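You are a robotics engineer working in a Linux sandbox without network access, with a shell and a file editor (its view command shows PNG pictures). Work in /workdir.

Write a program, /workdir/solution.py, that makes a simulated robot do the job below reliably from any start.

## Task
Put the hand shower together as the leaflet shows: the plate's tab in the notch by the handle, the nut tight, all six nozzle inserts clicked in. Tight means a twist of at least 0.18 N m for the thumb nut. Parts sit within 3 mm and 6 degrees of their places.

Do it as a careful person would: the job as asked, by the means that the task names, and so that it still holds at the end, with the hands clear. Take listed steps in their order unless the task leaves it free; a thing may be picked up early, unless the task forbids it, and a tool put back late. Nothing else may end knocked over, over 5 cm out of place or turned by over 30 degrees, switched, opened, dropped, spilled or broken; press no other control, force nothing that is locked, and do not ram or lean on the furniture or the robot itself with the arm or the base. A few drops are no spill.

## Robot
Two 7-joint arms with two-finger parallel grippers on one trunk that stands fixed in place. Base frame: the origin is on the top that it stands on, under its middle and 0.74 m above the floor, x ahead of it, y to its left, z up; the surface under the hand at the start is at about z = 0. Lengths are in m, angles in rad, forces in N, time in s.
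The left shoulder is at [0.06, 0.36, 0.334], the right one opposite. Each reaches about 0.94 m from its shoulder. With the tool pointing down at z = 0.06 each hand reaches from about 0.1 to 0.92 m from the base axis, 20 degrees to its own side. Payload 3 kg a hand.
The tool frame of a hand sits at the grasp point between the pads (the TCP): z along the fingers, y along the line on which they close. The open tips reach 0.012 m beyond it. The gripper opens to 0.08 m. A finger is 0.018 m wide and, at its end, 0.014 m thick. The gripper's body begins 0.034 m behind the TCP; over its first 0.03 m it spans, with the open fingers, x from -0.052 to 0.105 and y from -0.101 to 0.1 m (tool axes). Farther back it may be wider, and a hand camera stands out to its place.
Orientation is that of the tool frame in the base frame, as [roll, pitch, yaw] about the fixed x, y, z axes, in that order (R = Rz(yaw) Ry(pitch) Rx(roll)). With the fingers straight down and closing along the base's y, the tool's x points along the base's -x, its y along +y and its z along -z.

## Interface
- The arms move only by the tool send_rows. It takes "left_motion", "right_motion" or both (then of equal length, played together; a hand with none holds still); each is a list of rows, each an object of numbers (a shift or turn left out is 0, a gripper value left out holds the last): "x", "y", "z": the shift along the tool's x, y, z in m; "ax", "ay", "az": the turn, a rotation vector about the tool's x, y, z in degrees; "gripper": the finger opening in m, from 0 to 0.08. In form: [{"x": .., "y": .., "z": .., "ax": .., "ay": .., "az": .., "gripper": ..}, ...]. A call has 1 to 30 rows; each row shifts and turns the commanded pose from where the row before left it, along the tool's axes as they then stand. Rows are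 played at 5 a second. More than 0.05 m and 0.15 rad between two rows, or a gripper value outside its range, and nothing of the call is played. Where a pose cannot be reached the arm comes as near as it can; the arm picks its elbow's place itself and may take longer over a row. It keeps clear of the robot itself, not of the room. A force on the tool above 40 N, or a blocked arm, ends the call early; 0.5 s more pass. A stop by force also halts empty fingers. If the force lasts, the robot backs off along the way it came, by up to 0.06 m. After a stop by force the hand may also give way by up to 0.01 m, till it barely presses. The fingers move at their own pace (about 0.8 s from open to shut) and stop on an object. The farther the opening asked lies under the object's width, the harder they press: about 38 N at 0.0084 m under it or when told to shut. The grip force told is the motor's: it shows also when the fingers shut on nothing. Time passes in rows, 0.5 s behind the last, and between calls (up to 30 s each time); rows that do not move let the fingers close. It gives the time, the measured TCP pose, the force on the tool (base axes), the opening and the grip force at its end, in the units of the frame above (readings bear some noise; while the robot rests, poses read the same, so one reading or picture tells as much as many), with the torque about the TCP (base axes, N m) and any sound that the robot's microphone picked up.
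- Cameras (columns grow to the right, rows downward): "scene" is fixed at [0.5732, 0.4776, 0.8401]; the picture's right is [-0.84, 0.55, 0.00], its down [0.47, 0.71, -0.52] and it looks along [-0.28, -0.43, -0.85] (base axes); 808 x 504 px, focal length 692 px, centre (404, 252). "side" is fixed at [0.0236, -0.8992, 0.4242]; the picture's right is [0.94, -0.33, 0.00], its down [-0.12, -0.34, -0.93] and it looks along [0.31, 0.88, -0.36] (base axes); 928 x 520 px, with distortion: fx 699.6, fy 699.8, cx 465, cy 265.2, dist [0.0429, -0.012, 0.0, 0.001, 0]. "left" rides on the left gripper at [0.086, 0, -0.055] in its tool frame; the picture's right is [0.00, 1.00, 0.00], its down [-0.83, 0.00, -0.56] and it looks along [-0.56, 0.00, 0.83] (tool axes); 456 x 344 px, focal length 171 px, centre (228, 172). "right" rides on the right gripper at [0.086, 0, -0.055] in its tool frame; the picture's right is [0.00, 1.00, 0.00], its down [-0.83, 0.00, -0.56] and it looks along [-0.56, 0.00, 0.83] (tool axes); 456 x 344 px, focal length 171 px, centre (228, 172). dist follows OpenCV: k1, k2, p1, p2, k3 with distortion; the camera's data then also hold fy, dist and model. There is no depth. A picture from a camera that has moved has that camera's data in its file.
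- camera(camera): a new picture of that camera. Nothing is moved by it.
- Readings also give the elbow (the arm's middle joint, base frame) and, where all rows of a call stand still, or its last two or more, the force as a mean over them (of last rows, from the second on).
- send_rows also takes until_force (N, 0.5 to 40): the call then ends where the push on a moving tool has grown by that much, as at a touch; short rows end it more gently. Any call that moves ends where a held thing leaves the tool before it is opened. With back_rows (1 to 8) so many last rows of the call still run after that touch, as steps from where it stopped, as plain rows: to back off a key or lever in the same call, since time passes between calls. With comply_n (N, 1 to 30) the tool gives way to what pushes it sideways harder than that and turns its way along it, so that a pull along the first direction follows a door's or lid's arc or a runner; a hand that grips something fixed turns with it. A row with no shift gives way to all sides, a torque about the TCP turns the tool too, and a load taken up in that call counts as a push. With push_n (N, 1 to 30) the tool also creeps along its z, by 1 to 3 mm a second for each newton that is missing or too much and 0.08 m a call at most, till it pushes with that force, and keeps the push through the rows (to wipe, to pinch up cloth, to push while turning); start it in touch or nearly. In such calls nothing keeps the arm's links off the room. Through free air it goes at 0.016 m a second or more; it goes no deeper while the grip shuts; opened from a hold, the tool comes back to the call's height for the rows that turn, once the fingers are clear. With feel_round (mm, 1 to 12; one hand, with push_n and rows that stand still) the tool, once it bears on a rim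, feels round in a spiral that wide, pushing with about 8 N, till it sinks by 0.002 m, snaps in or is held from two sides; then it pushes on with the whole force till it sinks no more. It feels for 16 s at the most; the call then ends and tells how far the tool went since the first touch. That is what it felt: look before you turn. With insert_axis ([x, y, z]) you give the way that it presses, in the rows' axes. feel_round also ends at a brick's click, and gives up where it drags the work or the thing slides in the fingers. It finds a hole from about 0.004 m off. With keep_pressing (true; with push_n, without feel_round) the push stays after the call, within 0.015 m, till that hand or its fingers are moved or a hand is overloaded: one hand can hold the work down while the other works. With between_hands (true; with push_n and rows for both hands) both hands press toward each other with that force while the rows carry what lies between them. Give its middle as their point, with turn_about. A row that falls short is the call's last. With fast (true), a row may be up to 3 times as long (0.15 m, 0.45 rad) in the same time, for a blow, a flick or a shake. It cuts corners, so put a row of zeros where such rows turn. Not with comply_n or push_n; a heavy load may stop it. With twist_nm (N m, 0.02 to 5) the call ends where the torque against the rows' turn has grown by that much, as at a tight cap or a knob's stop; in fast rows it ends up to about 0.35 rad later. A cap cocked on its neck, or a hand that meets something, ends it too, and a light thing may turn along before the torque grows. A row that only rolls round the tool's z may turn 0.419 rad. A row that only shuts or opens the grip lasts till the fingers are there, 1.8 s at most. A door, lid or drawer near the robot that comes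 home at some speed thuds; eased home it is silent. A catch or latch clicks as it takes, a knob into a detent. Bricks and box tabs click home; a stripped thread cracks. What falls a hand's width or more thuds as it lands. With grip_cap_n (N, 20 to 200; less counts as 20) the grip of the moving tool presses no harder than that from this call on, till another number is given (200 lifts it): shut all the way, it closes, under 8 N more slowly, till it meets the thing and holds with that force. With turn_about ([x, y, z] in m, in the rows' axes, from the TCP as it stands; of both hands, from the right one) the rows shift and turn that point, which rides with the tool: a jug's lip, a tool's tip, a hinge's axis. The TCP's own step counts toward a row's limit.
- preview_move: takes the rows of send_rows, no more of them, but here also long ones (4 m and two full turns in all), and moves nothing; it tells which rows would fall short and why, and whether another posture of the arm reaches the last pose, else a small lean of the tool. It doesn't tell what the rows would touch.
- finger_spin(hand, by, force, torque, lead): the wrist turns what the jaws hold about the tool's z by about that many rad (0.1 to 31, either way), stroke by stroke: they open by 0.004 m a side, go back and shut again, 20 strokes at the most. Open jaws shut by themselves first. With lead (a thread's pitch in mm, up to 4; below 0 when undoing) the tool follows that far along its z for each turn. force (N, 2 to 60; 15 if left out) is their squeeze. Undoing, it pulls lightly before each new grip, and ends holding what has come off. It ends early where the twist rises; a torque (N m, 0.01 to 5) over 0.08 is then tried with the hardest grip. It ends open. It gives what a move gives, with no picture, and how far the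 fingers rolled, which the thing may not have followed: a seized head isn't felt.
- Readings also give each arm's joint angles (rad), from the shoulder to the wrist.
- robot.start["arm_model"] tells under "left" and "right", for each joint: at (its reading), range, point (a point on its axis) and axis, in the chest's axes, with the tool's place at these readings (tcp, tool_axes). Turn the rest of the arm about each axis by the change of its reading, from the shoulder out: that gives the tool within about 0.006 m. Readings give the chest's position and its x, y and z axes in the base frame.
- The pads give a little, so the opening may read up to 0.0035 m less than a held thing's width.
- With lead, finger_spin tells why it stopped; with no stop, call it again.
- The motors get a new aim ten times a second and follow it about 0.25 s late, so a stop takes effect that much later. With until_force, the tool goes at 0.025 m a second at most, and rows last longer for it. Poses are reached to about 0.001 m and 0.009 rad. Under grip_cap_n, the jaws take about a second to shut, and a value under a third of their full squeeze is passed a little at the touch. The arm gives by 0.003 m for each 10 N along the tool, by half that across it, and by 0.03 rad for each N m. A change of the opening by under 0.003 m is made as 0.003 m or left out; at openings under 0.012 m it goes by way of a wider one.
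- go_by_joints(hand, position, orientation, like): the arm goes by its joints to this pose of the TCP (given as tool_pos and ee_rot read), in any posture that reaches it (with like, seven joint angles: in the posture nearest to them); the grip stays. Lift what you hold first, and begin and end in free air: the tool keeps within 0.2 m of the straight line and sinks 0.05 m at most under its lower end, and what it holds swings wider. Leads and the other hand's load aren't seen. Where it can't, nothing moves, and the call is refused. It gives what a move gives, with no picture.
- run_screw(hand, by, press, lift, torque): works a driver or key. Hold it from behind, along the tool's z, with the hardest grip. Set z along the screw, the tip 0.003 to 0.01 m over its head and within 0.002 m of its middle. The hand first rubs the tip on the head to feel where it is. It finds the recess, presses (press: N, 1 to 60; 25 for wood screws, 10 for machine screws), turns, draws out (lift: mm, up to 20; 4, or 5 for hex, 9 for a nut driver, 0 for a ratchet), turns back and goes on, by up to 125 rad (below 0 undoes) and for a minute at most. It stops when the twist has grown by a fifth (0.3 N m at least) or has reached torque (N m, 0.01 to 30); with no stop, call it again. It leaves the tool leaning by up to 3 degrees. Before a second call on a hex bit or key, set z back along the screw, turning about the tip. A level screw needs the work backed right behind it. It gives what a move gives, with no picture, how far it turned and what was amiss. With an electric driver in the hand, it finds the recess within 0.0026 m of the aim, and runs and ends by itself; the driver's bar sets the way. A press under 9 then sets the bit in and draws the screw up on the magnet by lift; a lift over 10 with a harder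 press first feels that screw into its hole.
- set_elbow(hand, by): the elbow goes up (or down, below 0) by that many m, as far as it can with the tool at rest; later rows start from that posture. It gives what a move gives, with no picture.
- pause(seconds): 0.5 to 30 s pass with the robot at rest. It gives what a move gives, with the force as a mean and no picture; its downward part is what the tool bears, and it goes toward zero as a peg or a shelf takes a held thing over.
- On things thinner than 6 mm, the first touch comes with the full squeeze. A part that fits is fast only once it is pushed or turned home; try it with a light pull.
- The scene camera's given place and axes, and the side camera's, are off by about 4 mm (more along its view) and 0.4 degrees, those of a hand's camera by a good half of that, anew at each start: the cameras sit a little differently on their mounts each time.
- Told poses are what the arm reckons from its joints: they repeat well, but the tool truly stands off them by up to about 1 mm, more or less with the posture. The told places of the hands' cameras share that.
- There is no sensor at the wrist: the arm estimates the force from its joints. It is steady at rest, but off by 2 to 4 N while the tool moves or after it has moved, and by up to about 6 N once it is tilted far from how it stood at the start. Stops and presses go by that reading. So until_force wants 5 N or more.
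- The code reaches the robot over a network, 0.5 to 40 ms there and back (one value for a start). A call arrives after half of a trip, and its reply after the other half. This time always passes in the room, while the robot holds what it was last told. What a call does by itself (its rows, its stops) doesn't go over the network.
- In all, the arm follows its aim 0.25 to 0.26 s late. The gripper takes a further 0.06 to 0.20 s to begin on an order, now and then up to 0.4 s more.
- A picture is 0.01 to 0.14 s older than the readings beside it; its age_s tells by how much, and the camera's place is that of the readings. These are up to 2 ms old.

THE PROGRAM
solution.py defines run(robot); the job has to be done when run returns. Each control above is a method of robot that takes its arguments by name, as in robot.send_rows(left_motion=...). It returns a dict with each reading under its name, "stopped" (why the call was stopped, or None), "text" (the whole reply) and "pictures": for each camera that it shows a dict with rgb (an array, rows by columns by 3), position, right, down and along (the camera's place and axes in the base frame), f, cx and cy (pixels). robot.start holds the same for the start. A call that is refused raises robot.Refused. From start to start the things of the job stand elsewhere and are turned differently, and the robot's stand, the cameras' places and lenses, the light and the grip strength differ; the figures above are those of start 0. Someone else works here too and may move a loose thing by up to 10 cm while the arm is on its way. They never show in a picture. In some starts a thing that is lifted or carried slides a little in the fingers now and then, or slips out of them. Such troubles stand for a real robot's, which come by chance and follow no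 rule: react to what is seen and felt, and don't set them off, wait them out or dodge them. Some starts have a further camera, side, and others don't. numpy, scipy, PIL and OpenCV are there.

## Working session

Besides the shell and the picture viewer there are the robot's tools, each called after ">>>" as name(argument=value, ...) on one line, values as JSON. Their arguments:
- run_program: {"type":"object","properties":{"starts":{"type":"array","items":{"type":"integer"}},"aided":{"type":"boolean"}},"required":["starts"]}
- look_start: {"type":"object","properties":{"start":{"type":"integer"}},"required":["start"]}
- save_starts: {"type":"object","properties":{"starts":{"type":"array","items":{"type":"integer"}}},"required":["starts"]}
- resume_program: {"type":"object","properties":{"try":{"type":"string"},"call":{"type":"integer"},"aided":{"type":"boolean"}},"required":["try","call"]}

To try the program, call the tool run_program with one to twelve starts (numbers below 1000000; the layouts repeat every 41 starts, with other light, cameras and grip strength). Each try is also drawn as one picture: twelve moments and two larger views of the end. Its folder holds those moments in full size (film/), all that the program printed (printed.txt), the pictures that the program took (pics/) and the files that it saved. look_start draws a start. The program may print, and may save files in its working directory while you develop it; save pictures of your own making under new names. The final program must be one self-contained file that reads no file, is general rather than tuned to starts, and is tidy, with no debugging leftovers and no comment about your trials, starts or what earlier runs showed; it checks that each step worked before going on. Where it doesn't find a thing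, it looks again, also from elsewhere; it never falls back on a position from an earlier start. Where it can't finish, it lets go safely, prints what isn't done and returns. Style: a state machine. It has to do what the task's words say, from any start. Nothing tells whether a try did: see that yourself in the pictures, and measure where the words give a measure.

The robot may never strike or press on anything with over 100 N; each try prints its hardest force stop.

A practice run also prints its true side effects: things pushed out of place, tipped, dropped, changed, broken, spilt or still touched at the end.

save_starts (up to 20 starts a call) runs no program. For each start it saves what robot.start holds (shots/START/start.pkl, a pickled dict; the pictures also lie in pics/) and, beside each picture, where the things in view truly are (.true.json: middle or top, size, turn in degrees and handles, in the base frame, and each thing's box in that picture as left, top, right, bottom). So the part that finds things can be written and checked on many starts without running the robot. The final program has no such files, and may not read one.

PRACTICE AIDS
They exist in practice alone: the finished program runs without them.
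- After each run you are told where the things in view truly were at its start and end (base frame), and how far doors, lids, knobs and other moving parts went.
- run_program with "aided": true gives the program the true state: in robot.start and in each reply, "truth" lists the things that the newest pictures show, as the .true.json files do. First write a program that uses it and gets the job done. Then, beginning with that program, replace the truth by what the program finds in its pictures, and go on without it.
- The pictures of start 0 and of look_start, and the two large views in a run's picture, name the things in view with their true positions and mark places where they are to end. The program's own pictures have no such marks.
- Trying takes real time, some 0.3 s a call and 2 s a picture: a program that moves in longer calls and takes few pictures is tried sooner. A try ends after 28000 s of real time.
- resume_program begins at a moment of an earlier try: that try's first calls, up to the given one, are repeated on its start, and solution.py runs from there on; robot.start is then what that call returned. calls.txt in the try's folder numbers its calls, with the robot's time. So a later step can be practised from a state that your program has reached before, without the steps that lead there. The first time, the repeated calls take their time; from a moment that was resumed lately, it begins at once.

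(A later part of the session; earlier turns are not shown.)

>>> run_program(starts=[13,22,2,3], aided=true)

```text
start 13: the program ran to its end; ended at 658 s after 545 calls; force stops 0; side effects: none; picture: runs/023_start13/film.png
truly, at the start (base frame, m): shower body middle [0.2, -0.243, 0.028], turned -90.0 degrees; flow disc middle [0.069, -0.083, 0.005], turned -110.0 degrees; rotor middle [0.089, 0.004, 0.006], turned -87.0 degrees; face plate middle [0.298, 0.043, 0.01], turned -58.0 degrees; spray ring middle [0.115, 0.167, 0.004], turned -88.0 degrees; nozzle insert middle [0.299, -0.375, 0.015], turned -90.0 degrees; nozzle insert middle [0.299, -0.43, 0.015], turned -90.0 degrees; nozzle insert middle [0.299, -0.485, 0.015], turned -90.0 degrees; nozzle insert middle [0.351, -0.375, 0.015], turned -90.0 degrees; nozzle insert middle [0.351, -0.43, 0.015], turned -90.0 degrees; nozzle insert middle [0.351, -0.485, 0.015], turned -90.0 degrees; thumb nut middle [0.063, -0.478, 0.006], turned -52.0 degrees; leaflet middle [0.544, -0.113, 0.133], turned -93.0 degrees
truly, at the end (base frame, m): shower body middle [0.277, 0.051, 0.028], turned -114.0 degrees; flow disc middle [0.307, 0.118, 0.017], turned -104.0 degrees; rotor middle [0.307, 0.118, 0.027], turned -146.0 degrees; face plate middle [0.306, 0.115, 0.04], turned -113.0 degrees; spray ring middle [0.307, 0.119, 0.044], turned 150.0 degrees; nozzle insert middle [0.312, 0.081, 0.041], turned 172.0 degrees; nozzle insert middle [0.338, 0.141, 0.041], turned 152.0 degrees; nozzle insert middle [0.272, 0.133, 0.041], turned -98.0 degrees; nozzle insert middle [0.342, 0.103, 0.041], turned -113.0 degrees; nozzle insert middle [0.303, 0.156, 0.041], turned -173.0 degrees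; nozzle insert middle [0.277, 0.096, 0.041], turned -84.0 degrees; thumb nut middle [0.307, 0.118, 0.055], turned -121.0 degrees
the face plate left the fingers
press_home: the insert did not click
press_home: the insert did not click
The hand shower is put together.

start 22: the program ran to its end; ended at 227 s after 330 calls; force stops 0; side effects: none; picture: runs/023_start22/film.png
truly, at the start (base frame, m): shower body middle [0.19, -0.191, 0.028], turned -96.0 degrees; flow disc middle [0.161, 0.045, 0.005], turned -130.0 degrees; rotor middle [0.173, 0.146, 0.006], turned -91.0 degrees; face plate middle [0.35, -0.003, 0.01], turned -71.0 degrees; spray ring middle [0.296, 0.161, 0.004], turned -75.0 degrees; nozzle insert middle [0.349, -0.325, 0.015], turned -90.0 degrees; nozzle insert middle [0.349, -0.38, 0.015], turned -90.0 degrees; nozzle insert middle [0.349, -0.435, 0.015], turned -90.0 degrees; nozzle insert middle [0.401, -0.325, 0.015], turned -90.0 degrees; nozzle insert middle [0.401, -0.38, 0.015], turned -90.0 degrees; nozzle insert middle [0.401, -0.435, 0.015], turned -90.0 degrees; thumb nut middle [0.186, -0.366, 0.006], turned -73.0 degrees; leaflet middle [0.571, -0.022, 0.133], turned -82.0 degrees
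truly, at the end (base frame, m): shower body middle [0.271, 0.042, 0.028], turned -113.0 degrees; face plate middle [0.299, 0.106, 0.04], turned -113.0 degrees; spray ring middle [0.3, 0.11, 0.044], turned 60.0 degrees; nozzle insert middle [0.349, -0.325, 0.015], turned -90.0 degrees; nozzle insert middle [0.349, -0.38, 0.015], turned -90.0 degrees; nozzle insert middle [0.349, -0.435, 0.015], turned -90.0 degrees; nozzle insert middle [0.401, -0.325, 0.015], turned -90.0 degrees; nozzle insert middle [0.401, -0.38, 0.015], turned -90.0 degrees; nozzle insert middle [0.401, -0.435, 0.015], turned -90.0 degrees; thumb nut middle [0.186, -0.366, 0.006], turned -73.0 degrees
lift_out: the right arm finds no way there
lift_out: the right arm finds no way there
lift_out: the right arm finds no way there
lift_out: the right arm finds no way there
lift_out: the right arm finds no way there
lift_out: the right arm finds no way there
lift_out: the right arm finds no way there
lift_out: the right arm finds no way there
lift_out: the right arm finds no way there
lift_out: the right arm finds no way there
Not done: thumb nut, nozzle insert, nozzle insert, nozzle insert, nozzle insert, nozzle insert, nozzle insert

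start 2: the program ran to its end; ended at 329 s after 167 calls; force stops 0; side effects: none; picture: runs/023_start2/film.png
truly, at the start (base frame, m): shower body middle [0.203, -0.208, 0.028], turned -90.0 degrees; flow disc middle [0.205, 0.03, 0.005], turned -102.0 degrees; rotor middle [0.113, 0.091, 0.006], turned -90.0 degrees; face plate middle [0.339, 0.073, 0.01], turned -102.0 degrees; spray ring middle [0.396, 0.209, 0.004], turned -98.0 degrees; nozzle insert middle [0.349, -0.325, 0.015], turned -90.0 degrees; nozzle insert middle [0.349, -0.38, 0.015], turned -90.0 degrees; nozzle insert middle [0.349, -0.435, 0.015], turned -90.0 degrees; nozzle insert middle [0.401, -0.325, 0.015], turned -90.0 degrees; nozzle insert middle [0.401, -0.38, 0.015], turned -90.0 degrees; nozzle insert middle [0.401, -0.435, 0.015], turned -90.0 degrees; thumb nut middle [0.214, -0.471, 0.006], turned -109.0 degrees; leaflet middle [0.602, -0.082, 0.133], turned -93.0 degrees
truly, at the end (base frame, m): shower body middle [0.208, -0.184, 0.028], turned -102.0 degrees; flow disc middle [0.223, -0.113, 0.017], turned -112.0 degrees; rotor middle [0.258, -0.125, 0.023], turned 90.0 degrees; face plate middle [0.339, 0.073, 0.01], turned -102.0 degrees; spray ring middle [0.396, 0.209, 0.004], turned -98.0 degrees; nozzle insert middle [0.349, -0.325, 0.015], turned -90.0 degrees; nozzle insert middle [0.349, -0.38, 0.015], turned -90.0 degrees; nozzle insert middle [0.349, -0.435, 0.015], turned -90.0 degrees; nozzle insert middle [0.401, -0.325, 0.015], turned -90.0 degrees; nozzle insert middle [0.401, -0.38, 0.015], turned -90.0 degrees; nozzle insert middle [0.401, -0.435, 0.015], turned -90.0 degrees; thumb nut middle [0.214, -0.471, 0.006], turned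 -109.0 degrees
put_on_stud: the rotor does not go down
put_on_stud: the rotor does not go down
put_on_stud: the rotor does not go down
put_on_stud: the rotor does not go down
put_on_stud: the rotor does not go down
put_on_stud: the rotor does not go down
put_on_stud: the rotor does not go down
put_on_stud: the rotor does not go down
put_on_stud: the rotor does not go down
put_on_stud: the rotor left the fingers
Not done: rotor, face plate, spray ring, thumb nut, nozzle insert, nozzle insert, nozzle insert, nozzle insert, nozzle insert, nozzle insert

start 3: the program ran to its end; ended at 525 s after 434 calls; force stops 0; side effects: none; picture: runs/023_start3/film.png
truly, at the start (base frame, m): shower body middle [0.239, -0.318, 0.028], turned -94.0 degrees; flow disc middle [0.186, -0.105, 0.005], turned -85.0 degrees; rotor middle [0.231, -0.03, 0.006], turned -62.0 degrees; face plate middle [0.376, -0.073, 0.01], turned -75.0 degrees; spray ring middle [0.374, 0.094, 0.004], turned -127.0 degrees; nozzle insert middle [0.349, -0.425, 0.015], turned -90.0 degrees; nozzle insert middle [0.349, -0.48, 0.015], turned -90.0 degrees; nozzle insert middle [0.349, -0.535, 0.015], turned -90.0 degrees; nozzle insert middle [0.401, -0.425, 0.015], turned -90.0 degrees; nozzle insert middle [0.401, -0.48, 0.015], turned -90.0 degrees; nozzle insert middle [0.401, -0.535, 0.015], turned -90.0 degrees; thumb nut middle [0.14, -0.555, 0.006], turned -61.0 degrees; leaflet middle [0.595, -0.285, 0.133], turned -88.0 degrees
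truly, at the end (base frame, m): shower body middle [0.29, 0.047, 0.028], turned -101.0 degrees; flow disc middle [0.304, 0.119, 0.017], turned -107.0 degrees; rotor middle [0.304, 0.119, 0.027], turned -98.0 degrees; face plate middle [0.303, 0.116, 0.04], turned -101.0 degrees; spray ring middle [0.303, 0.12, 0.044], turned 171.0 degrees; nozzle insert middle [0.341, 0.112, 0.041], turned -102.0 degrees; nozzle insert middle [0.267, 0.127, 0.041], turned 48.0 degrees; nozzle insert middle [0.329, 0.148, 0.041], turned -54.0 degrees; nozzle insert middle [0.316, 0.084, 0.041], turned -12.0 degrees; nozzle insert middle [0.279, 0.091, 0.041], turned -71.0 degrees; nozzle insert middle [0.292, 0.156, 0.041], turned 19.0 degrees; thumb nut middle [0.304, 0.119, 0.055], turned 155.0 degrees
The hand shower is put together.
```

```bash
cd /workdir && ls runs | tail -20 && wc -l src/* && cat src/d_job.py
```

```text
010_start1
011_start1
012_start1
013_start1
014_start1
015_start1
016_start1
017_start13
018_start13
019_start1
020_start1
021_start1
022_start0
022_start13
022_start22
022_start7
023_start13
023_start2
023_start22
023_start3
  315 src/a_motion.py
   29 src/b_stub.py
  263 src/b_vision.py
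  144 src/c_arm.py
  524 src/d_job.py
   94 src/z_dev.py
 1369 total


# ----------------------------------------------------------------------------------------- job

HEADINGS = np.radians(np.arange(0, 360, 15))
LEANS = np.radians([0, 10, 18, 25, 30])
WORK_SPOT = np.array([0.30, 0.11, 0.0])     # both arms reach the head and its handle here
PARKING = {'left': np.array([0.40, 0.42, 0.33]), 'right': np.array([0.36, -0.60, 0.33])}
SURVEY_SPOTS = {'left': [(0.28, 0.27), (0.27, 0.1), (0.27, -0.07), (0.27, -0.24)],
                'right': [(0.33, 0.2), (0.29, 0.03), (0.28, -0.14), (0.31, -0.31), (0.29, -0.5)]}
NUT_PITCH, NUT_TURNS = 0.00125, 5.6
NUT_TORQUE = 0.3

# How the load sits in the hand: its foot in the tool frame, its yaw from the heading, the hand's lean.
Hold = namedtuple('Hold', 'point yaw lean')


def grasp_pose(part, point, heading, lean=0.0):
    """The tool pose that holds a part standing at point, with the fingertips just off its base."""
    tips = 0.012 * (np.cos(lean) - 1) + 0.009 * abs(np.sin(lean))
    return point + (part.hold + tips) * UP - 0.016 * np.sin(lean) * ray(heading), pointing_down(heading, lean)


def grasp_route(part, point):
    """For a heading and a lean: the pose to look from, one just short of the grasp, and the grasp."""
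    def route(choice):
        heading, lean = choice
        grasp = grasp_pose(part, point, heading, lean)
        return [(backed(grasp, APPROACH)[0], pointing_down(heading, 0.5 * lean)), backed(grasp, 0.03), grasp]
    return route


def view_pose(point, heading, height, slant):
    """The upright tool pose at this height whose camera sees point at this slant from straight down."""
    axes, camera_height = pointing_down(heading), height - CAMERA[2]
    camera = at_height(point, camera_height) + slant * (camera_height - point[2]) * ray(heading)
    return camera - axes @ CAMERA, axes


class Job:
    """The state machine. A state is a method that returns the next state. If it raises a Setback
    instead, the hand draws back and the state is entered again."""

    MOST_SETBACKS = 9

    def __init__(self, robot):
        readings = dict(robot.start)
        self.left, self.right = Arm(robot, 'left', readings), Arm(robot, 'right', readings)
        self.arm = self.right       # the arm at work
        self.to_fit = [DISC, ROTOR, PLATE, RING, NUT] + [INSERT] * 6
        self.empty_holes = list(range(6))
        self.places = {part: [] for part in self.to_fit}    # where loose parts were last seen
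        self.head = None            # the axis of the body's head, and its handle's direction
        self.leaflet = None
        self.in_hand = None         # the load's place in the tool frame
        self.nut_turns = 0.0
        self.secured = False        # whether the present nut is tight, or the insert has clicked
        self.setbacks = 0
        self.random = np.random.default_rng(0)

    def run(self):
        state = self.start
        while state:
            try:
                state = state()
            except Setback as setback:
                print(f'{state.__name__}: {setback}')
                self.setbacks += 1
                self.attempt(self.arm.draw_back)
                if self.setbacks > self.MOST_SETBACKS:
                    state = self.give_up

    @property
    def part(self):
        return self.to_fit[0]

    # -- states

    def start(self):
        for arm in (self.left, self.right):
            point, axes = arm.pose
            height = max(point[2], 0.32)
            arm.move((at_height(point, height), axes), 0.005)
            arm.move((np.array([min(point[0], 0.36), point[1], height]), axes), 0.005)
        self.hand_work_to(self.left)
        return self.survey_table

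    def survey_table(self):
        views = self.survey([DISC, ROTOR, PLATE, RING])
        self.leaflet = find_leaflet(views) or self.leaflet
        self.head = next(iter(scan(views, BODY_SHAPE)), self.head)
        if not (self.head and self.leaflet):
            raise Setback('the shower body or the leaflet is not in sight')
        return self.calibrate_left

    def calibrate_left(self):
        self.search(PLATE)
        self.places[PLATE] = [self.calibrate(PLATE.shape, self.places[PLATE].pop())]
        return self.pick

    def pick(self):
        part = self.part
        if part is NUT and not self.places[NUT]:
            return self.fetch_nut
        if part is NUT and not self.right.gripping:
            return self.hold_handle
        if part is INSERT:
            self.hand_work_to(self.right)
        self.search(part)
        grasps = self.upright_grasps()
        if not grasps:
            return self.fetch_nut if part is NUT else self.lift_out
        self.take(grasps)
        return self.put_in_hole if part is INSERT else self.put_on_stud

    def lift_out(self):
        """Take a part that has to go elsewhere first, leaning the hand as far as that takes."""
        part = self.part
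        self.search(part)
        self.arm.open(part.width + 0.02)
        self.prepare(leave_out=part)
        for lean in LEANS:
            grasps = self.ranked(grasp_route(part, self.places[part][0].point),
                                 [(heading, side * lean) for heading in HEADINGS for side in (1, -1)])
            if grasps:
                self.take(grasps)
                return self.set_down
        raise OutOfReach(f'the {part.name} is out of reach')

    def set_down(self):
        """Put the load on a free spot that is easy to reach."""
        arm, part = self.arm, self.part
        if not arm.load:
            return self.pick
        self.prepare()
        near = WORK_SPOT + (0.08, 0.08, 0)
        spots = grid(near, 0.16, 0.02)
        room = np.min([obstacle.distance(spots + 0.005 * UP) for obstacle in arm.planner.obstacles], axis=0)
        spot = spots[np.argmax(np.minimum(room, part.radius + 0.06) - 0.1 * np.linalg.norm(spots - near, axis=1))]
        route = grasp_route(part, spot)
        choice = self.enter(route, [(heading, self.in_hand.lean) for heading in HEADINGS])
        down = route(choice)[-1]
        arm.move(raised(down, 0.015))
        arm.feel(raised(down, 0.0003), 6)
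        arm.let_go()
        self.places[part].insert(0, Place(spot, choice[0] + self.in_hand.yaw))
        return self.pick

    def put_on_stud(self):
        arm, part = self.arm, self.part
        if not arm.load:
            return self.check
        seat = self.line_up()
        if part is NUT:
            seat, self.nut_turns = raised(seat, NUT_TURNS * NUT_PITCH), 0.0
        arm.feel(raised(seat, -0.003), 8)
        if arm.pose[0][2] > seat[0][2] + 0.0025:
            arm.play([{}] * 3, push_n=8, feel_round=3)
        if arm.pose[0][2] > seat[0][2] + 0.0025:
            raise Setback(f'the {part.name} does not go down')
        if part is NUT:
            return self.screw_down
        arm.let_go()
        return self.check

    def check(self):
        """Look whether the present part sits where it belongs."""
        part = self.part
        view = self.find_head(self.head_shape(with_part=True))
        if view.match(part.fitted or part.shape.marks[:1], self.seat_point(), self.head.yaw, 0.9).min() < 0.65:
            return self.pick
        if part in (NUT, INSERT) and not self.secured:
            return self.grip_again
        print(f'{part.name} fitted')
        self.to_fit.pop(0)
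        self.setbacks, self.secured = 0, False
        if part is INSERT:
            self.empty_holes.pop(0)
        return self.finish if not self.to_fit else self.slide_body if part is RING else self.pick

    def slide_body(self):
        """Draw the body by its ring to where both arms reach it; the handle trails behind."""
        arm = self.hand_work_to(self.left)
        self.find_head()
        spot = np.array([WORK_SPOT[0], np.clip(self.head.point[1] + 0.08, WORK_SPOT[1], 0.27), 0])

        def route(heading):
            grip, end = (grasp_pose(RING, at_height(point, RING.seat), heading) for point in (self.head.point, spot))
            return [view_pose(self.head.point, heading, 0.14, 0.2), raised(grip, 0.04), grip, end, raised(end, APPROACH)]

        arm.open(RING.width + 0.02)
        self.prepare(leave_out='head')
        heading = self.enter(route, HEADINGS)
        self.see_head()
        _, above, grip, end, _ = route(heading)
        arm.move(above, 0.001)
        if arm.feel(grip) or not arm.shut(RING.width):
            raise Setback('no grip on the spray ring')
        arm.play(arm.rows_to([end], 0.008))
        self.head = Place(at_height(arm.pose[0], 0), self.head.yaw)
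        arm.let_go()
        return self.calibrate_right

    def calibrate_right(self):
        self.hand_work_to(self.right)
        self.find_head()
        self.head = self.calibrate(self.head_shape(), self.head)
        return self.pick

    def fetch_nut(self):
        """The right hand brings the nut to where the left can take it."""
        self.hand_work_to(self.right)
        self.survey([NUT, INSERT])
        return self.lift_out

    def hold_handle(self):
        arm = self.hand_work_to(self.right)
        self.find_head()
        point, along = self.head

        def route(choice):
            side, lean = choice
            grip = at_height(point + 0.165 * ray(along), 0.022), pointing_down(along + side * np.pi, lean if side else -lean)
            return [backed(grip, APPROACH), grip]

        arm.open(0.055)
        self.prepare(leave_out='head', also=[Post(point, 0.125, 0.085, 0.4)])
        grips = self.ranked(route, [(side, lean) for side in (0, 1) for lean in (0.45, 0.52, 0.6, 0.9, 1.0)])
        if not grips:
            self.setbacks += 1
            return self.slide_body if self.setbacks <= self.MOST_SETBACKS else self.give_up
        if arm.feel(route(self.enter(route, options=grips))[1]) or not arm.shut(HANDLE_WIDTH):
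            raise Setback('no grip on the handle')
        self.arm = self.left
        return self.pick

    def screw_down(self):
        """Turn the nut stroke by stroke in a light grip, till it bears the twist of a firm one."""
        arm = self.arm
        if not arm.is_down:
            return self.put_on_stud
        arm.load, start = None, arm.pose
        while self.nut_turns < 2 * NUT_TURNS:
            if not arm.shut(NUT.width, 20):
                raise Setback('the thumb nut is not between the fingers')
            sink = NUT_PITCH / 15 if arm.pose[0][2] > NUT.seat + NUT.hold + 0.001 else 0
            resisted = arm.play([{'az': 24, 'z': sink}] * 6, twist_nm=0.2)['stopped']
            self.roll_back(start)
            if resisted or self.nut_turns > NUT_TURNS + 0.4:
                if arm.shut(NUT.width, 30) and arm.play([{'az': 2}] * 20, twist_nm=NUT_TORQUE)['stopped']:
                    if self.nut_turns < NUT_TURNS - 1.2:
                        raise Setback('the thumb nut jams')
                    self.secured = True
                    arm.let_go()
                    return self.check
                self.roll_back(start)
        self.nut_turns = NUT_TURNS
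        raise Setback('the thumb nut does not get tight')

    def put_in_hole(self):
        arm = self.arm
        if not arm.load:
            return self.check
        seat = self.line_up()
        arm.clicked = False
        arm.feel(raised(seat, -0.002), 8)
        if arm.pose[0][2] > seat[0][2] + 0.0065:
            arm.play([{}] * 3, push_n=8, feel_round=3)
        if arm.pose[0][2] > seat[0][2] + 0.0065:
            raise Setback('the insert does not enter its hole')
        return self.press_home

    def press_home(self):
        arm = self.arm
        if not arm.is_down:
            return self.put_in_hole
        arm.play([{}] * 8, push_n=25)
        if not arm.clicked or arm.pose[0][2] > INSERT.seat + INSERT.hold + 0.002:
            raise Setback('the insert did not click')
        arm.let_go()
        self.secured = arm.clicked
        return self.check

    def grip_again(self):
        """Take hold of a nut or insert that is in its place, but not yet fast."""
        arm, part = self.arm, self.part
        arm.open(part.width + 0.009)
        self.prepare(leave_out='head')
        heading = self.enter(self.fit_route(), self.fit_headings())
        self.see_head()
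        grip = raised(grasp_pose(part, self.seat_point(), heading), 0.004)
        arm.move(raised(grip, 0.03), 0.0006)
        if arm.feel(grip) or not arm.shut(part.width):
            raise Setback(f'no grip on the {part.name}')
        return self.screw_down if part is NUT else self.press_home

    def finish(self):
        self.park()
        print('The hand shower is put together.')

    def give_up(self):
        if self.arm.load:
            self.attempt(self.set_down)
        for self.arm in (self.arm, self.other_arm):
            self.attempt(self.arm.let_go)
            self.attempt(self.park)
        print('Not done:', ', '.join(part.name for part in self.to_fit) or 'parking the arms')

    # -- moving

    @property
    def other_arm(self):
        return self.right if self.arm is self.left else self.left

    @staticmethod
    def attempt(action):
        try:
            action()
        except Setback as setback:
            print(setback)

    def hand_work_to(self, arm):
        if arm is not self.arm:
            self.park()
            self.arm = arm
        arm.draw_back()
        return arm

    def roll_back(self, start):
        """Open from the nut and roll back to the start of the stroke, which is counted."""
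        angle = gap(start, self.arm.pose)[1]
        self.arm.play([{'gripper': NUT.width + 0.009}] + [{'az': -np.degrees(angle) / 7}] * 7)
        self.nut_turns += angle / (2 * np.pi)

    def body_solids(self):
        if not self.head:
            return []
        point, yaw = self.head
        return [Post(point, 0.056, 0, 0.035 if PLATE in self.to_fit else 0.05), Post(point, 0.017, 0, 0.06),
                Box(at_height(point + 0.13 * ray(yaw), 0.016), (0.075, 0.014, 0.016), turn(2, yaw))]

    def prepare(self, leave_out=None, also=()):
        """Tell the planner of the arm at work what is in the way now."""
        arm, other = self.arm, self.other_arm
        obstacles = FIXTURES + [leaflet_box(self.leaflet)] + list(also)
        obstacles += [Post(place.point, 0.033 if part is INSERT else part.radius, 0, place.point[2] + part.height)
                      for part, places in self.places.items() if part is not leave_out for place in places]
        if leave_out != 'head':
            obstacles += self.body_solids()
        centres, radii = other.planner.balls(other.q[None])
        arm.planner.obstacles, arm.planner.other_arm = obstacles, (centres[0], radii)
        arm.planner.opening, arm.planner.load_radius = arm.width, arm.load.radius if arm.load else 0

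    def ranked(self, route, choices):
        """(cost, choice, first posture) for the choices whose route the arm can follow."""
        found = self.arm.planner.rank([route(choice) for choice in choices], self.arm.q)
        return [(cost, choices[k], q) for k, (cost, q) in found.items()]

    def enter(self, route, choices=None, options=None):
        """Travel to the start of the easiest route; after setbacks, others get their turn."""
        options = options or self.ranked(route, choices)
        chance = self.random.uniform(0, 0.3 * self.setbacks, len(options))
        for k in np.argsort([option[0] for option in options] + chance)[:4]:
            _, choice, q = options[k]
            first, *rest = route(choice)
            try:
                self.arm.travel(first, q)
            except OutOfReach:
                continue
            if not rest or self.arm.reaches(rest):
                return choice
        raise OutOfReach(f'the {self.arm.hand} arm finds no way there')

    def park(self):
        self.prepare()
        self.enter(lambda heading: [(PARKING[self.arm.hand], pointing_down(heading))], HEADINGS)

    def upright_grasps(self):
        """The ways to take the part from straight above. The plate has to end with its tab at the handle."""
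        part, place = self.part, self.places[self.part][0]
        self.arm.open(part.width + 0.02)
        self.prepare(leave_out=part)
        grasps = self.ranked(grasp_route(part, place.point), [(heading, 0.0) for heading in HEADINGS])
        if part is not PLATE or not grasps:
            return grasps
        self.prepare(leave_out='head')
        turned = [heading + self.head.yaw - place.yaw for _, (heading, _), _ in grasps]
        onward = self.arm.planner.rank([self.fit_route()(heading) for heading in turned], self.arm.q)
        return [(grasps[k][0] + cost, *grasps[k][1:]) for k, (cost, _) in onward.items()]

    def fit_route(self):
        """For a heading: the pose to look at the head from, and the way down to the part's seat."""
        def route(heading):
            seat = grasp_pose(self.part, self.seat_point(), heading)
            look = view_pose(self.head.point, heading, *((0.18, 0.1) if self.part is PLATE else (0.15, 0.15)))
            poses = [look, raised(seat, 0.065 - self.part.seat), seat]
            if self.part is NUT:
                poses += [(seat[0], pointing_down(heading + swing)) for swing in (0.5, -0.6, -1.8, -3.0)]
            return poses
        return route

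    def fit_headings(self):
        """The plate's tab has to meet the notch; by an insert, the fingers have room only along the rim."""
        if self.part is PLATE:
            return [self.head.yaw - self.in_hand.yaw]
        if self.part is INSERT:
            return self.head.yaw + HOLE_ANGLES[self.empty_holes[0]] + np.array([0, np.pi])
        return HEADINGS

    def take(self, grasps):
        """Grasp the present part after a close look at it, and lift it."""
        arm, part, expected = self.arm, self.part, self.places[self.part][0]
        self.prepare(leave_out=part)
        heading, lean = choice = self.enter(grasp_route(part, expected.point), options=grasps)
        place = sight(arm.look(), part.shape, expected, 0.025)
        if not place:
            self.places[part] = []
            raise Setback(f'the {part.name} is no longer there')
        self.places[part][0] = place
        if apart(place.point, expected.point) > 0.012:
            raise Setback(f'the {part.name} has moved')
        _, near, grasp = grasp_route(part, place.point)(choice)
        arm.move(near, 0.0006)
        if arm.feel(grasp) or gap(arm.pose, grasp)[0] > 0.003:
            raise Setback(f'the fingers do not get round the {part.name}')
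        point, axes = arm.pose
        if not arm.shut(part.width):
            raise Setback(f'no grip on the {part.name}')
        self.places[part].pop(0)
        arm.load = part
        self.in_hand = Hold((place.point - point) @ axes * (1, 0, 1), place.yaw - heading, lean)
        self.attempt(self.arm.draw_back)

    def line_up(self):
        """Bring the load just over its seat after a look at the head; gives the tool's pose at the seat."""
        arm, part = self.arm, self.part
        self.prepare(leave_out='head')
        heading = self.enter(self.fit_route(), self.fit_headings())
        yaw_before = self.head.yaw
        self.see_head()
        axes = pointing_down(heading + self.head.yaw - yaw_before)
        seat = self.seat_point() - axes @ self.in_hand.point, axes
        arm.move(raised(seat, 0.065 - part.seat))
        arm.move(raised(seat, part.entry + 0.003 - part.seat), 0.0003)
        return seat

    # -- looking

    def head_shape(self, with_part=False):
        """How the head looks now, or once the present part is in its place."""
        if PLATE in self.to_fit[with_part:]:
            return BODY_SHAPE
        return plate_shape(0.04, self.empty_holes[with_part and self.part is INSERT:], HANDLE)

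    def seat_point(self):
        point = at_height(self.head.point, self.part.seat)
        if self.part is INSERT:
            return point + HOLE_CIRCLE * ray(self.head.yaw + HOLE_ANGLES[self.empty_holes[0]])
        return point

    def look_at(self, point, height, slant, headings=HEADINGS):
        self.prepare()
        self.enter(lambda heading: [view_pose(point, heading, height, slant)], headings)
        return self.arm.look()

    def survey(self, parts=(), spots=None):
        """Look over this arm's side of the table; after setbacks, from other places and directions."""
        views, spread = [], min(self.setbacks, 3)
        for spot in spots or SURVEY_SPOTS[self.arm.hand]:
            spot = at_height(spot[:2] + spread * self.random.uniform(-0.025, 0.025, 2), 0)
            across = np.pi / 2 + spread * self.random.uniform(-0.3, 0.3) + np.array([0, np.pi, 0.4, np.pi - 0.4])
            try:
                views.append(self.look_at(spot, 0.22, 0.1 if self.arm.load is PLATE else 0.4, across))
            except OutOfReach:
                continue
        for part in parts:
            self.places[part] = scan(views, part.shape, INSERT_FOOT * (part is INSERT), self.to_fit.count(part),
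                                     keep_off=self.body_solids())
        return views

    def search(self, part):
        if not self.places[part]:
            self.survey([part])
        if not self.places[part]:
            raise Setback(f'the {part.name} is not in sight')

    def see_head(self):
        """Measure the head from where the hand is; if it has moved, plans for its old place are void."""
        head = sight(self.arm.look(), self.head_shape(), self.head, 0.015)
        if not head:
            self.find_head()
            raise Setback('the shower head has moved')
        self.head = head

    def find_head(self, *other_shapes):
        """Look at the head from close by, after a search if it is not where it was; gives the view."""
        shapes = [*other_shapes, self.head_shape()]
        nearby = [self.head.point + (0, y, 0) for y in (-0.09, 0, 0.09)]
        for spots in (None, nearby, SURVEY_SPOTS[self.arm.hand]):
            if spots:
                views = self.survey(spots=spots)
                self.head = next((place for shape in shapes for place in scan(views, shape)), self.head)
            view = self.look_at(self.head.point, *((0.18, 0.1) if self.arm.load is PLATE else (0.14, 0.2)))
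            for shape in shapes:
                head = sight(view, shape, self.head, 0.015)
                if head:
                    self.head = head
                    return view
        raise Setback('the shower head is not in sight')

    def calibrate(self, shape, place):
        """Find how the camera sits on the hand from views all round the face plate; gives its place."""
        arm, views = self.arm, []
        for heading, height in ((np.pi, 0.25), (1.0, 0.12), (np.pi, 0.1), (-1.0, 0.12)):
            views.append(self.look_at(place.point, height, 0.25, heading + np.array([0, -0.3, 0.3, -0.6, 0.6])))
            seen = sight(views[-1], shape, place, 0.02)
            if not seen:
                raise Setback('the face plate is no longer there')
            arm.mount, place = fit_mount(views, shape, [place] * (len(views) - 1) + [seen])
        return place


def run(robot):
    Job(robot).run()
```

```bash
cd /workdir && cat src/c_arm.py
```

```text
# ---------------------------------------------------------------------------------------- arms

APPROACH = 0.075


class Arm:
    """One arm with its gripper and camera. Both arms share the newest readings."""

    def __init__(self, robot, hand, readings):
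        self.robot, self.hand, self.readings = robot, hand, readings
        self.planner = Planner(hand, robot.start['arm_model'][hand])
        self.mount = np.zeros(6)    # how the camera sits off its told place
        self.load = None            # the part between the fingers
        self.entry_lean = 0.0       # how the hand leant before it came down to its work
        self.clicked = False        # whether the last sound was a catch snapping in

    @property
    def pose(self):
        axes = Rotation.from_euler('xyz', self.readings[f'{self.hand}_ee_rot']).as_matrix()
        return np.array(self.readings[f'{self.hand}_tool_pos']), axes

    @property
    def q(self):
        return np.array(self.readings[f'{self.hand}_joint angles']) * JOINT_SIGNS[self.hand]

    @property
    def width(self):
        return self.readings[f'{self.hand}_width']

    @property
    def gripping(self):
        return self.readings[f'{self.hand}_finger_force'] > 5

    @property
    def is_down(self):
        return self.pose[0][2] < 0.08

    def call(self, control, **arguments):
        """Use a control of the robot, and notice if the load has left the fingers meanwhile."""
        try:
            reply = getattr(self.robot, control)(**arguments)
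        except self.robot.Refused as refusal:
            raise OutOfReach(str(refusal)) from refusal
        self.readings.update(reply)
        for sound in re.findall('snap|pop', ' '.join(re.findall('heard:.*', reply['text']))):
            self.clicked = sound == 'snap'
        if self.load and self.width < self.load.width - 0.006:
            lost, self.load = self.load, None
            raise Setback(f'the {lost.name} left the fingers')
        return reply

    def play(self, rows, **options):
        for first in range(0, len(rows), 30):
            reply = self.call('send_rows', **{f'{self.hand}_motion': rows[first:first + 30]}, **options)
            if reply['stopped']:
                break
        return reply

    def rows_to(self, poses, step=0.03):
        rows, here = [], self.pose
        for pose in poses:
            start, (distance, angle) = here, gap(here, pose)
            count = int(max(distance / step, angle / 0.12)) + 1
            for k in range(count):
                there = between(start, pose, (k + 1) / count)
                shift = (there[0] - here[0]) @ here[1]
                swing = Rotation.from_matrix(here[1].T @ there[1]).as_rotvec(degrees=True)
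                rows.append(dict(zip(('x', 'y', 'z', 'ax', 'ay', 'az'), map(float, [*shift, *swing]))))
                here = there
        return rows

    def reaches(self, poses):
        """Whether the robot itself finds these straight moves in reach."""
        reply = self.robot.preview_move(**{f'{self.hand}_motion': self.rows_to(poses, 0.05)[:30]})
        return 'every row is in reach' in reply['text']

    def move(self, pose, within=0.002, by_way_of=()):
        """Go straight through free air, and correct what is left of the way."""
        for way in ([*by_way_of, pose], [pose], [pose]):
            reply = self.play(self.rows_to(way))
            if reply['stopped']:
                raise Setback(reply['stopped'])
            distance, angle = gap(self.pose, pose)
            if distance < within and angle < 0.02:
                return
        if distance > 0.003 or angle > 0.04:
            raise OutOfReach(f'the {self.hand} arm fell short')

    def feel(self, pose, force=10):
        """Go straight and slowly till the tool is there or meets something; true if it met."""
        return bool(self.play(self.rows_to([pose], 0.004), until_force=force)['stopped'])

    def travel(self, pose, q):
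        """Go to a pose in posture q along a path that is clear of the room."""
        way = self.planner.path(self.q, q)
        stops = [posture for a, b in zip(way, way[1:])
                 for posture in np.linspace(a, b, 2 + int(np.abs(b - a).max() / 1.2))[1:]]
        halvings = 0
        while stops:
            point, axes = pose if len(stops) == 1 else self.planner.tool_pose(stops[0])
            try:
                reply = self.call('go_by_joints', hand=self.hand, position=point.tolist(),
                                  orientation=Rotation.from_matrix(axes).as_euler('xyz').tolist(),
                                  like=(stops[0] * JOINT_SIGNS[self.hand]).tolist())
            except OutOfReach:
                halvings += 1
                if halvings > 6:
                    raise
                stops.insert(0, (self.q + stops[0]) / 2)
                continue
            if reply['stopped']:
                raise Setback(reply['stopped'])
            stops.pop(0)
        self.entry_lean = heading_and_lean(pose[1])[1]

    def draw_back(self):
        """Bring the hand into free air. It keeps its load, but nothing else that it grips."""
        if self.gripping and not self.load:
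            self.open(self.width + 0.01)
        if self.is_down:
            heading, lean = heading_and_lean(self.pose[1])
            distance = min((0.09 - self.pose[0][2]) / np.cos(lean), APPROACH)
            self.move((backed(self.pose, distance)[0], pointing_down(heading, self.entry_lean)), 0.005,
                      by_way_of=[backed(self.pose, 0.4 * distance)])

    def let_go(self):
        self.load = None
        self.draw_back()

    def open(self, opening):
        self.load = None
        if abs(self.width - opening) > 0.002:
            self.play([{'gripper': min(opening, 0.08)}])

    def shut(self, width, force=40):
        """Grip a thing of this width; true if the fingers have stopped on it."""
        self.play([{'gripper': 0.0}], grip_cap_n=force)
        return abs(self.width - width) < 0.003

    def look(self):
        picture = self.robot.camera(camera=self.hand)['pictures'][self.hand]
        return View(picture, self.mount, self.load)
```

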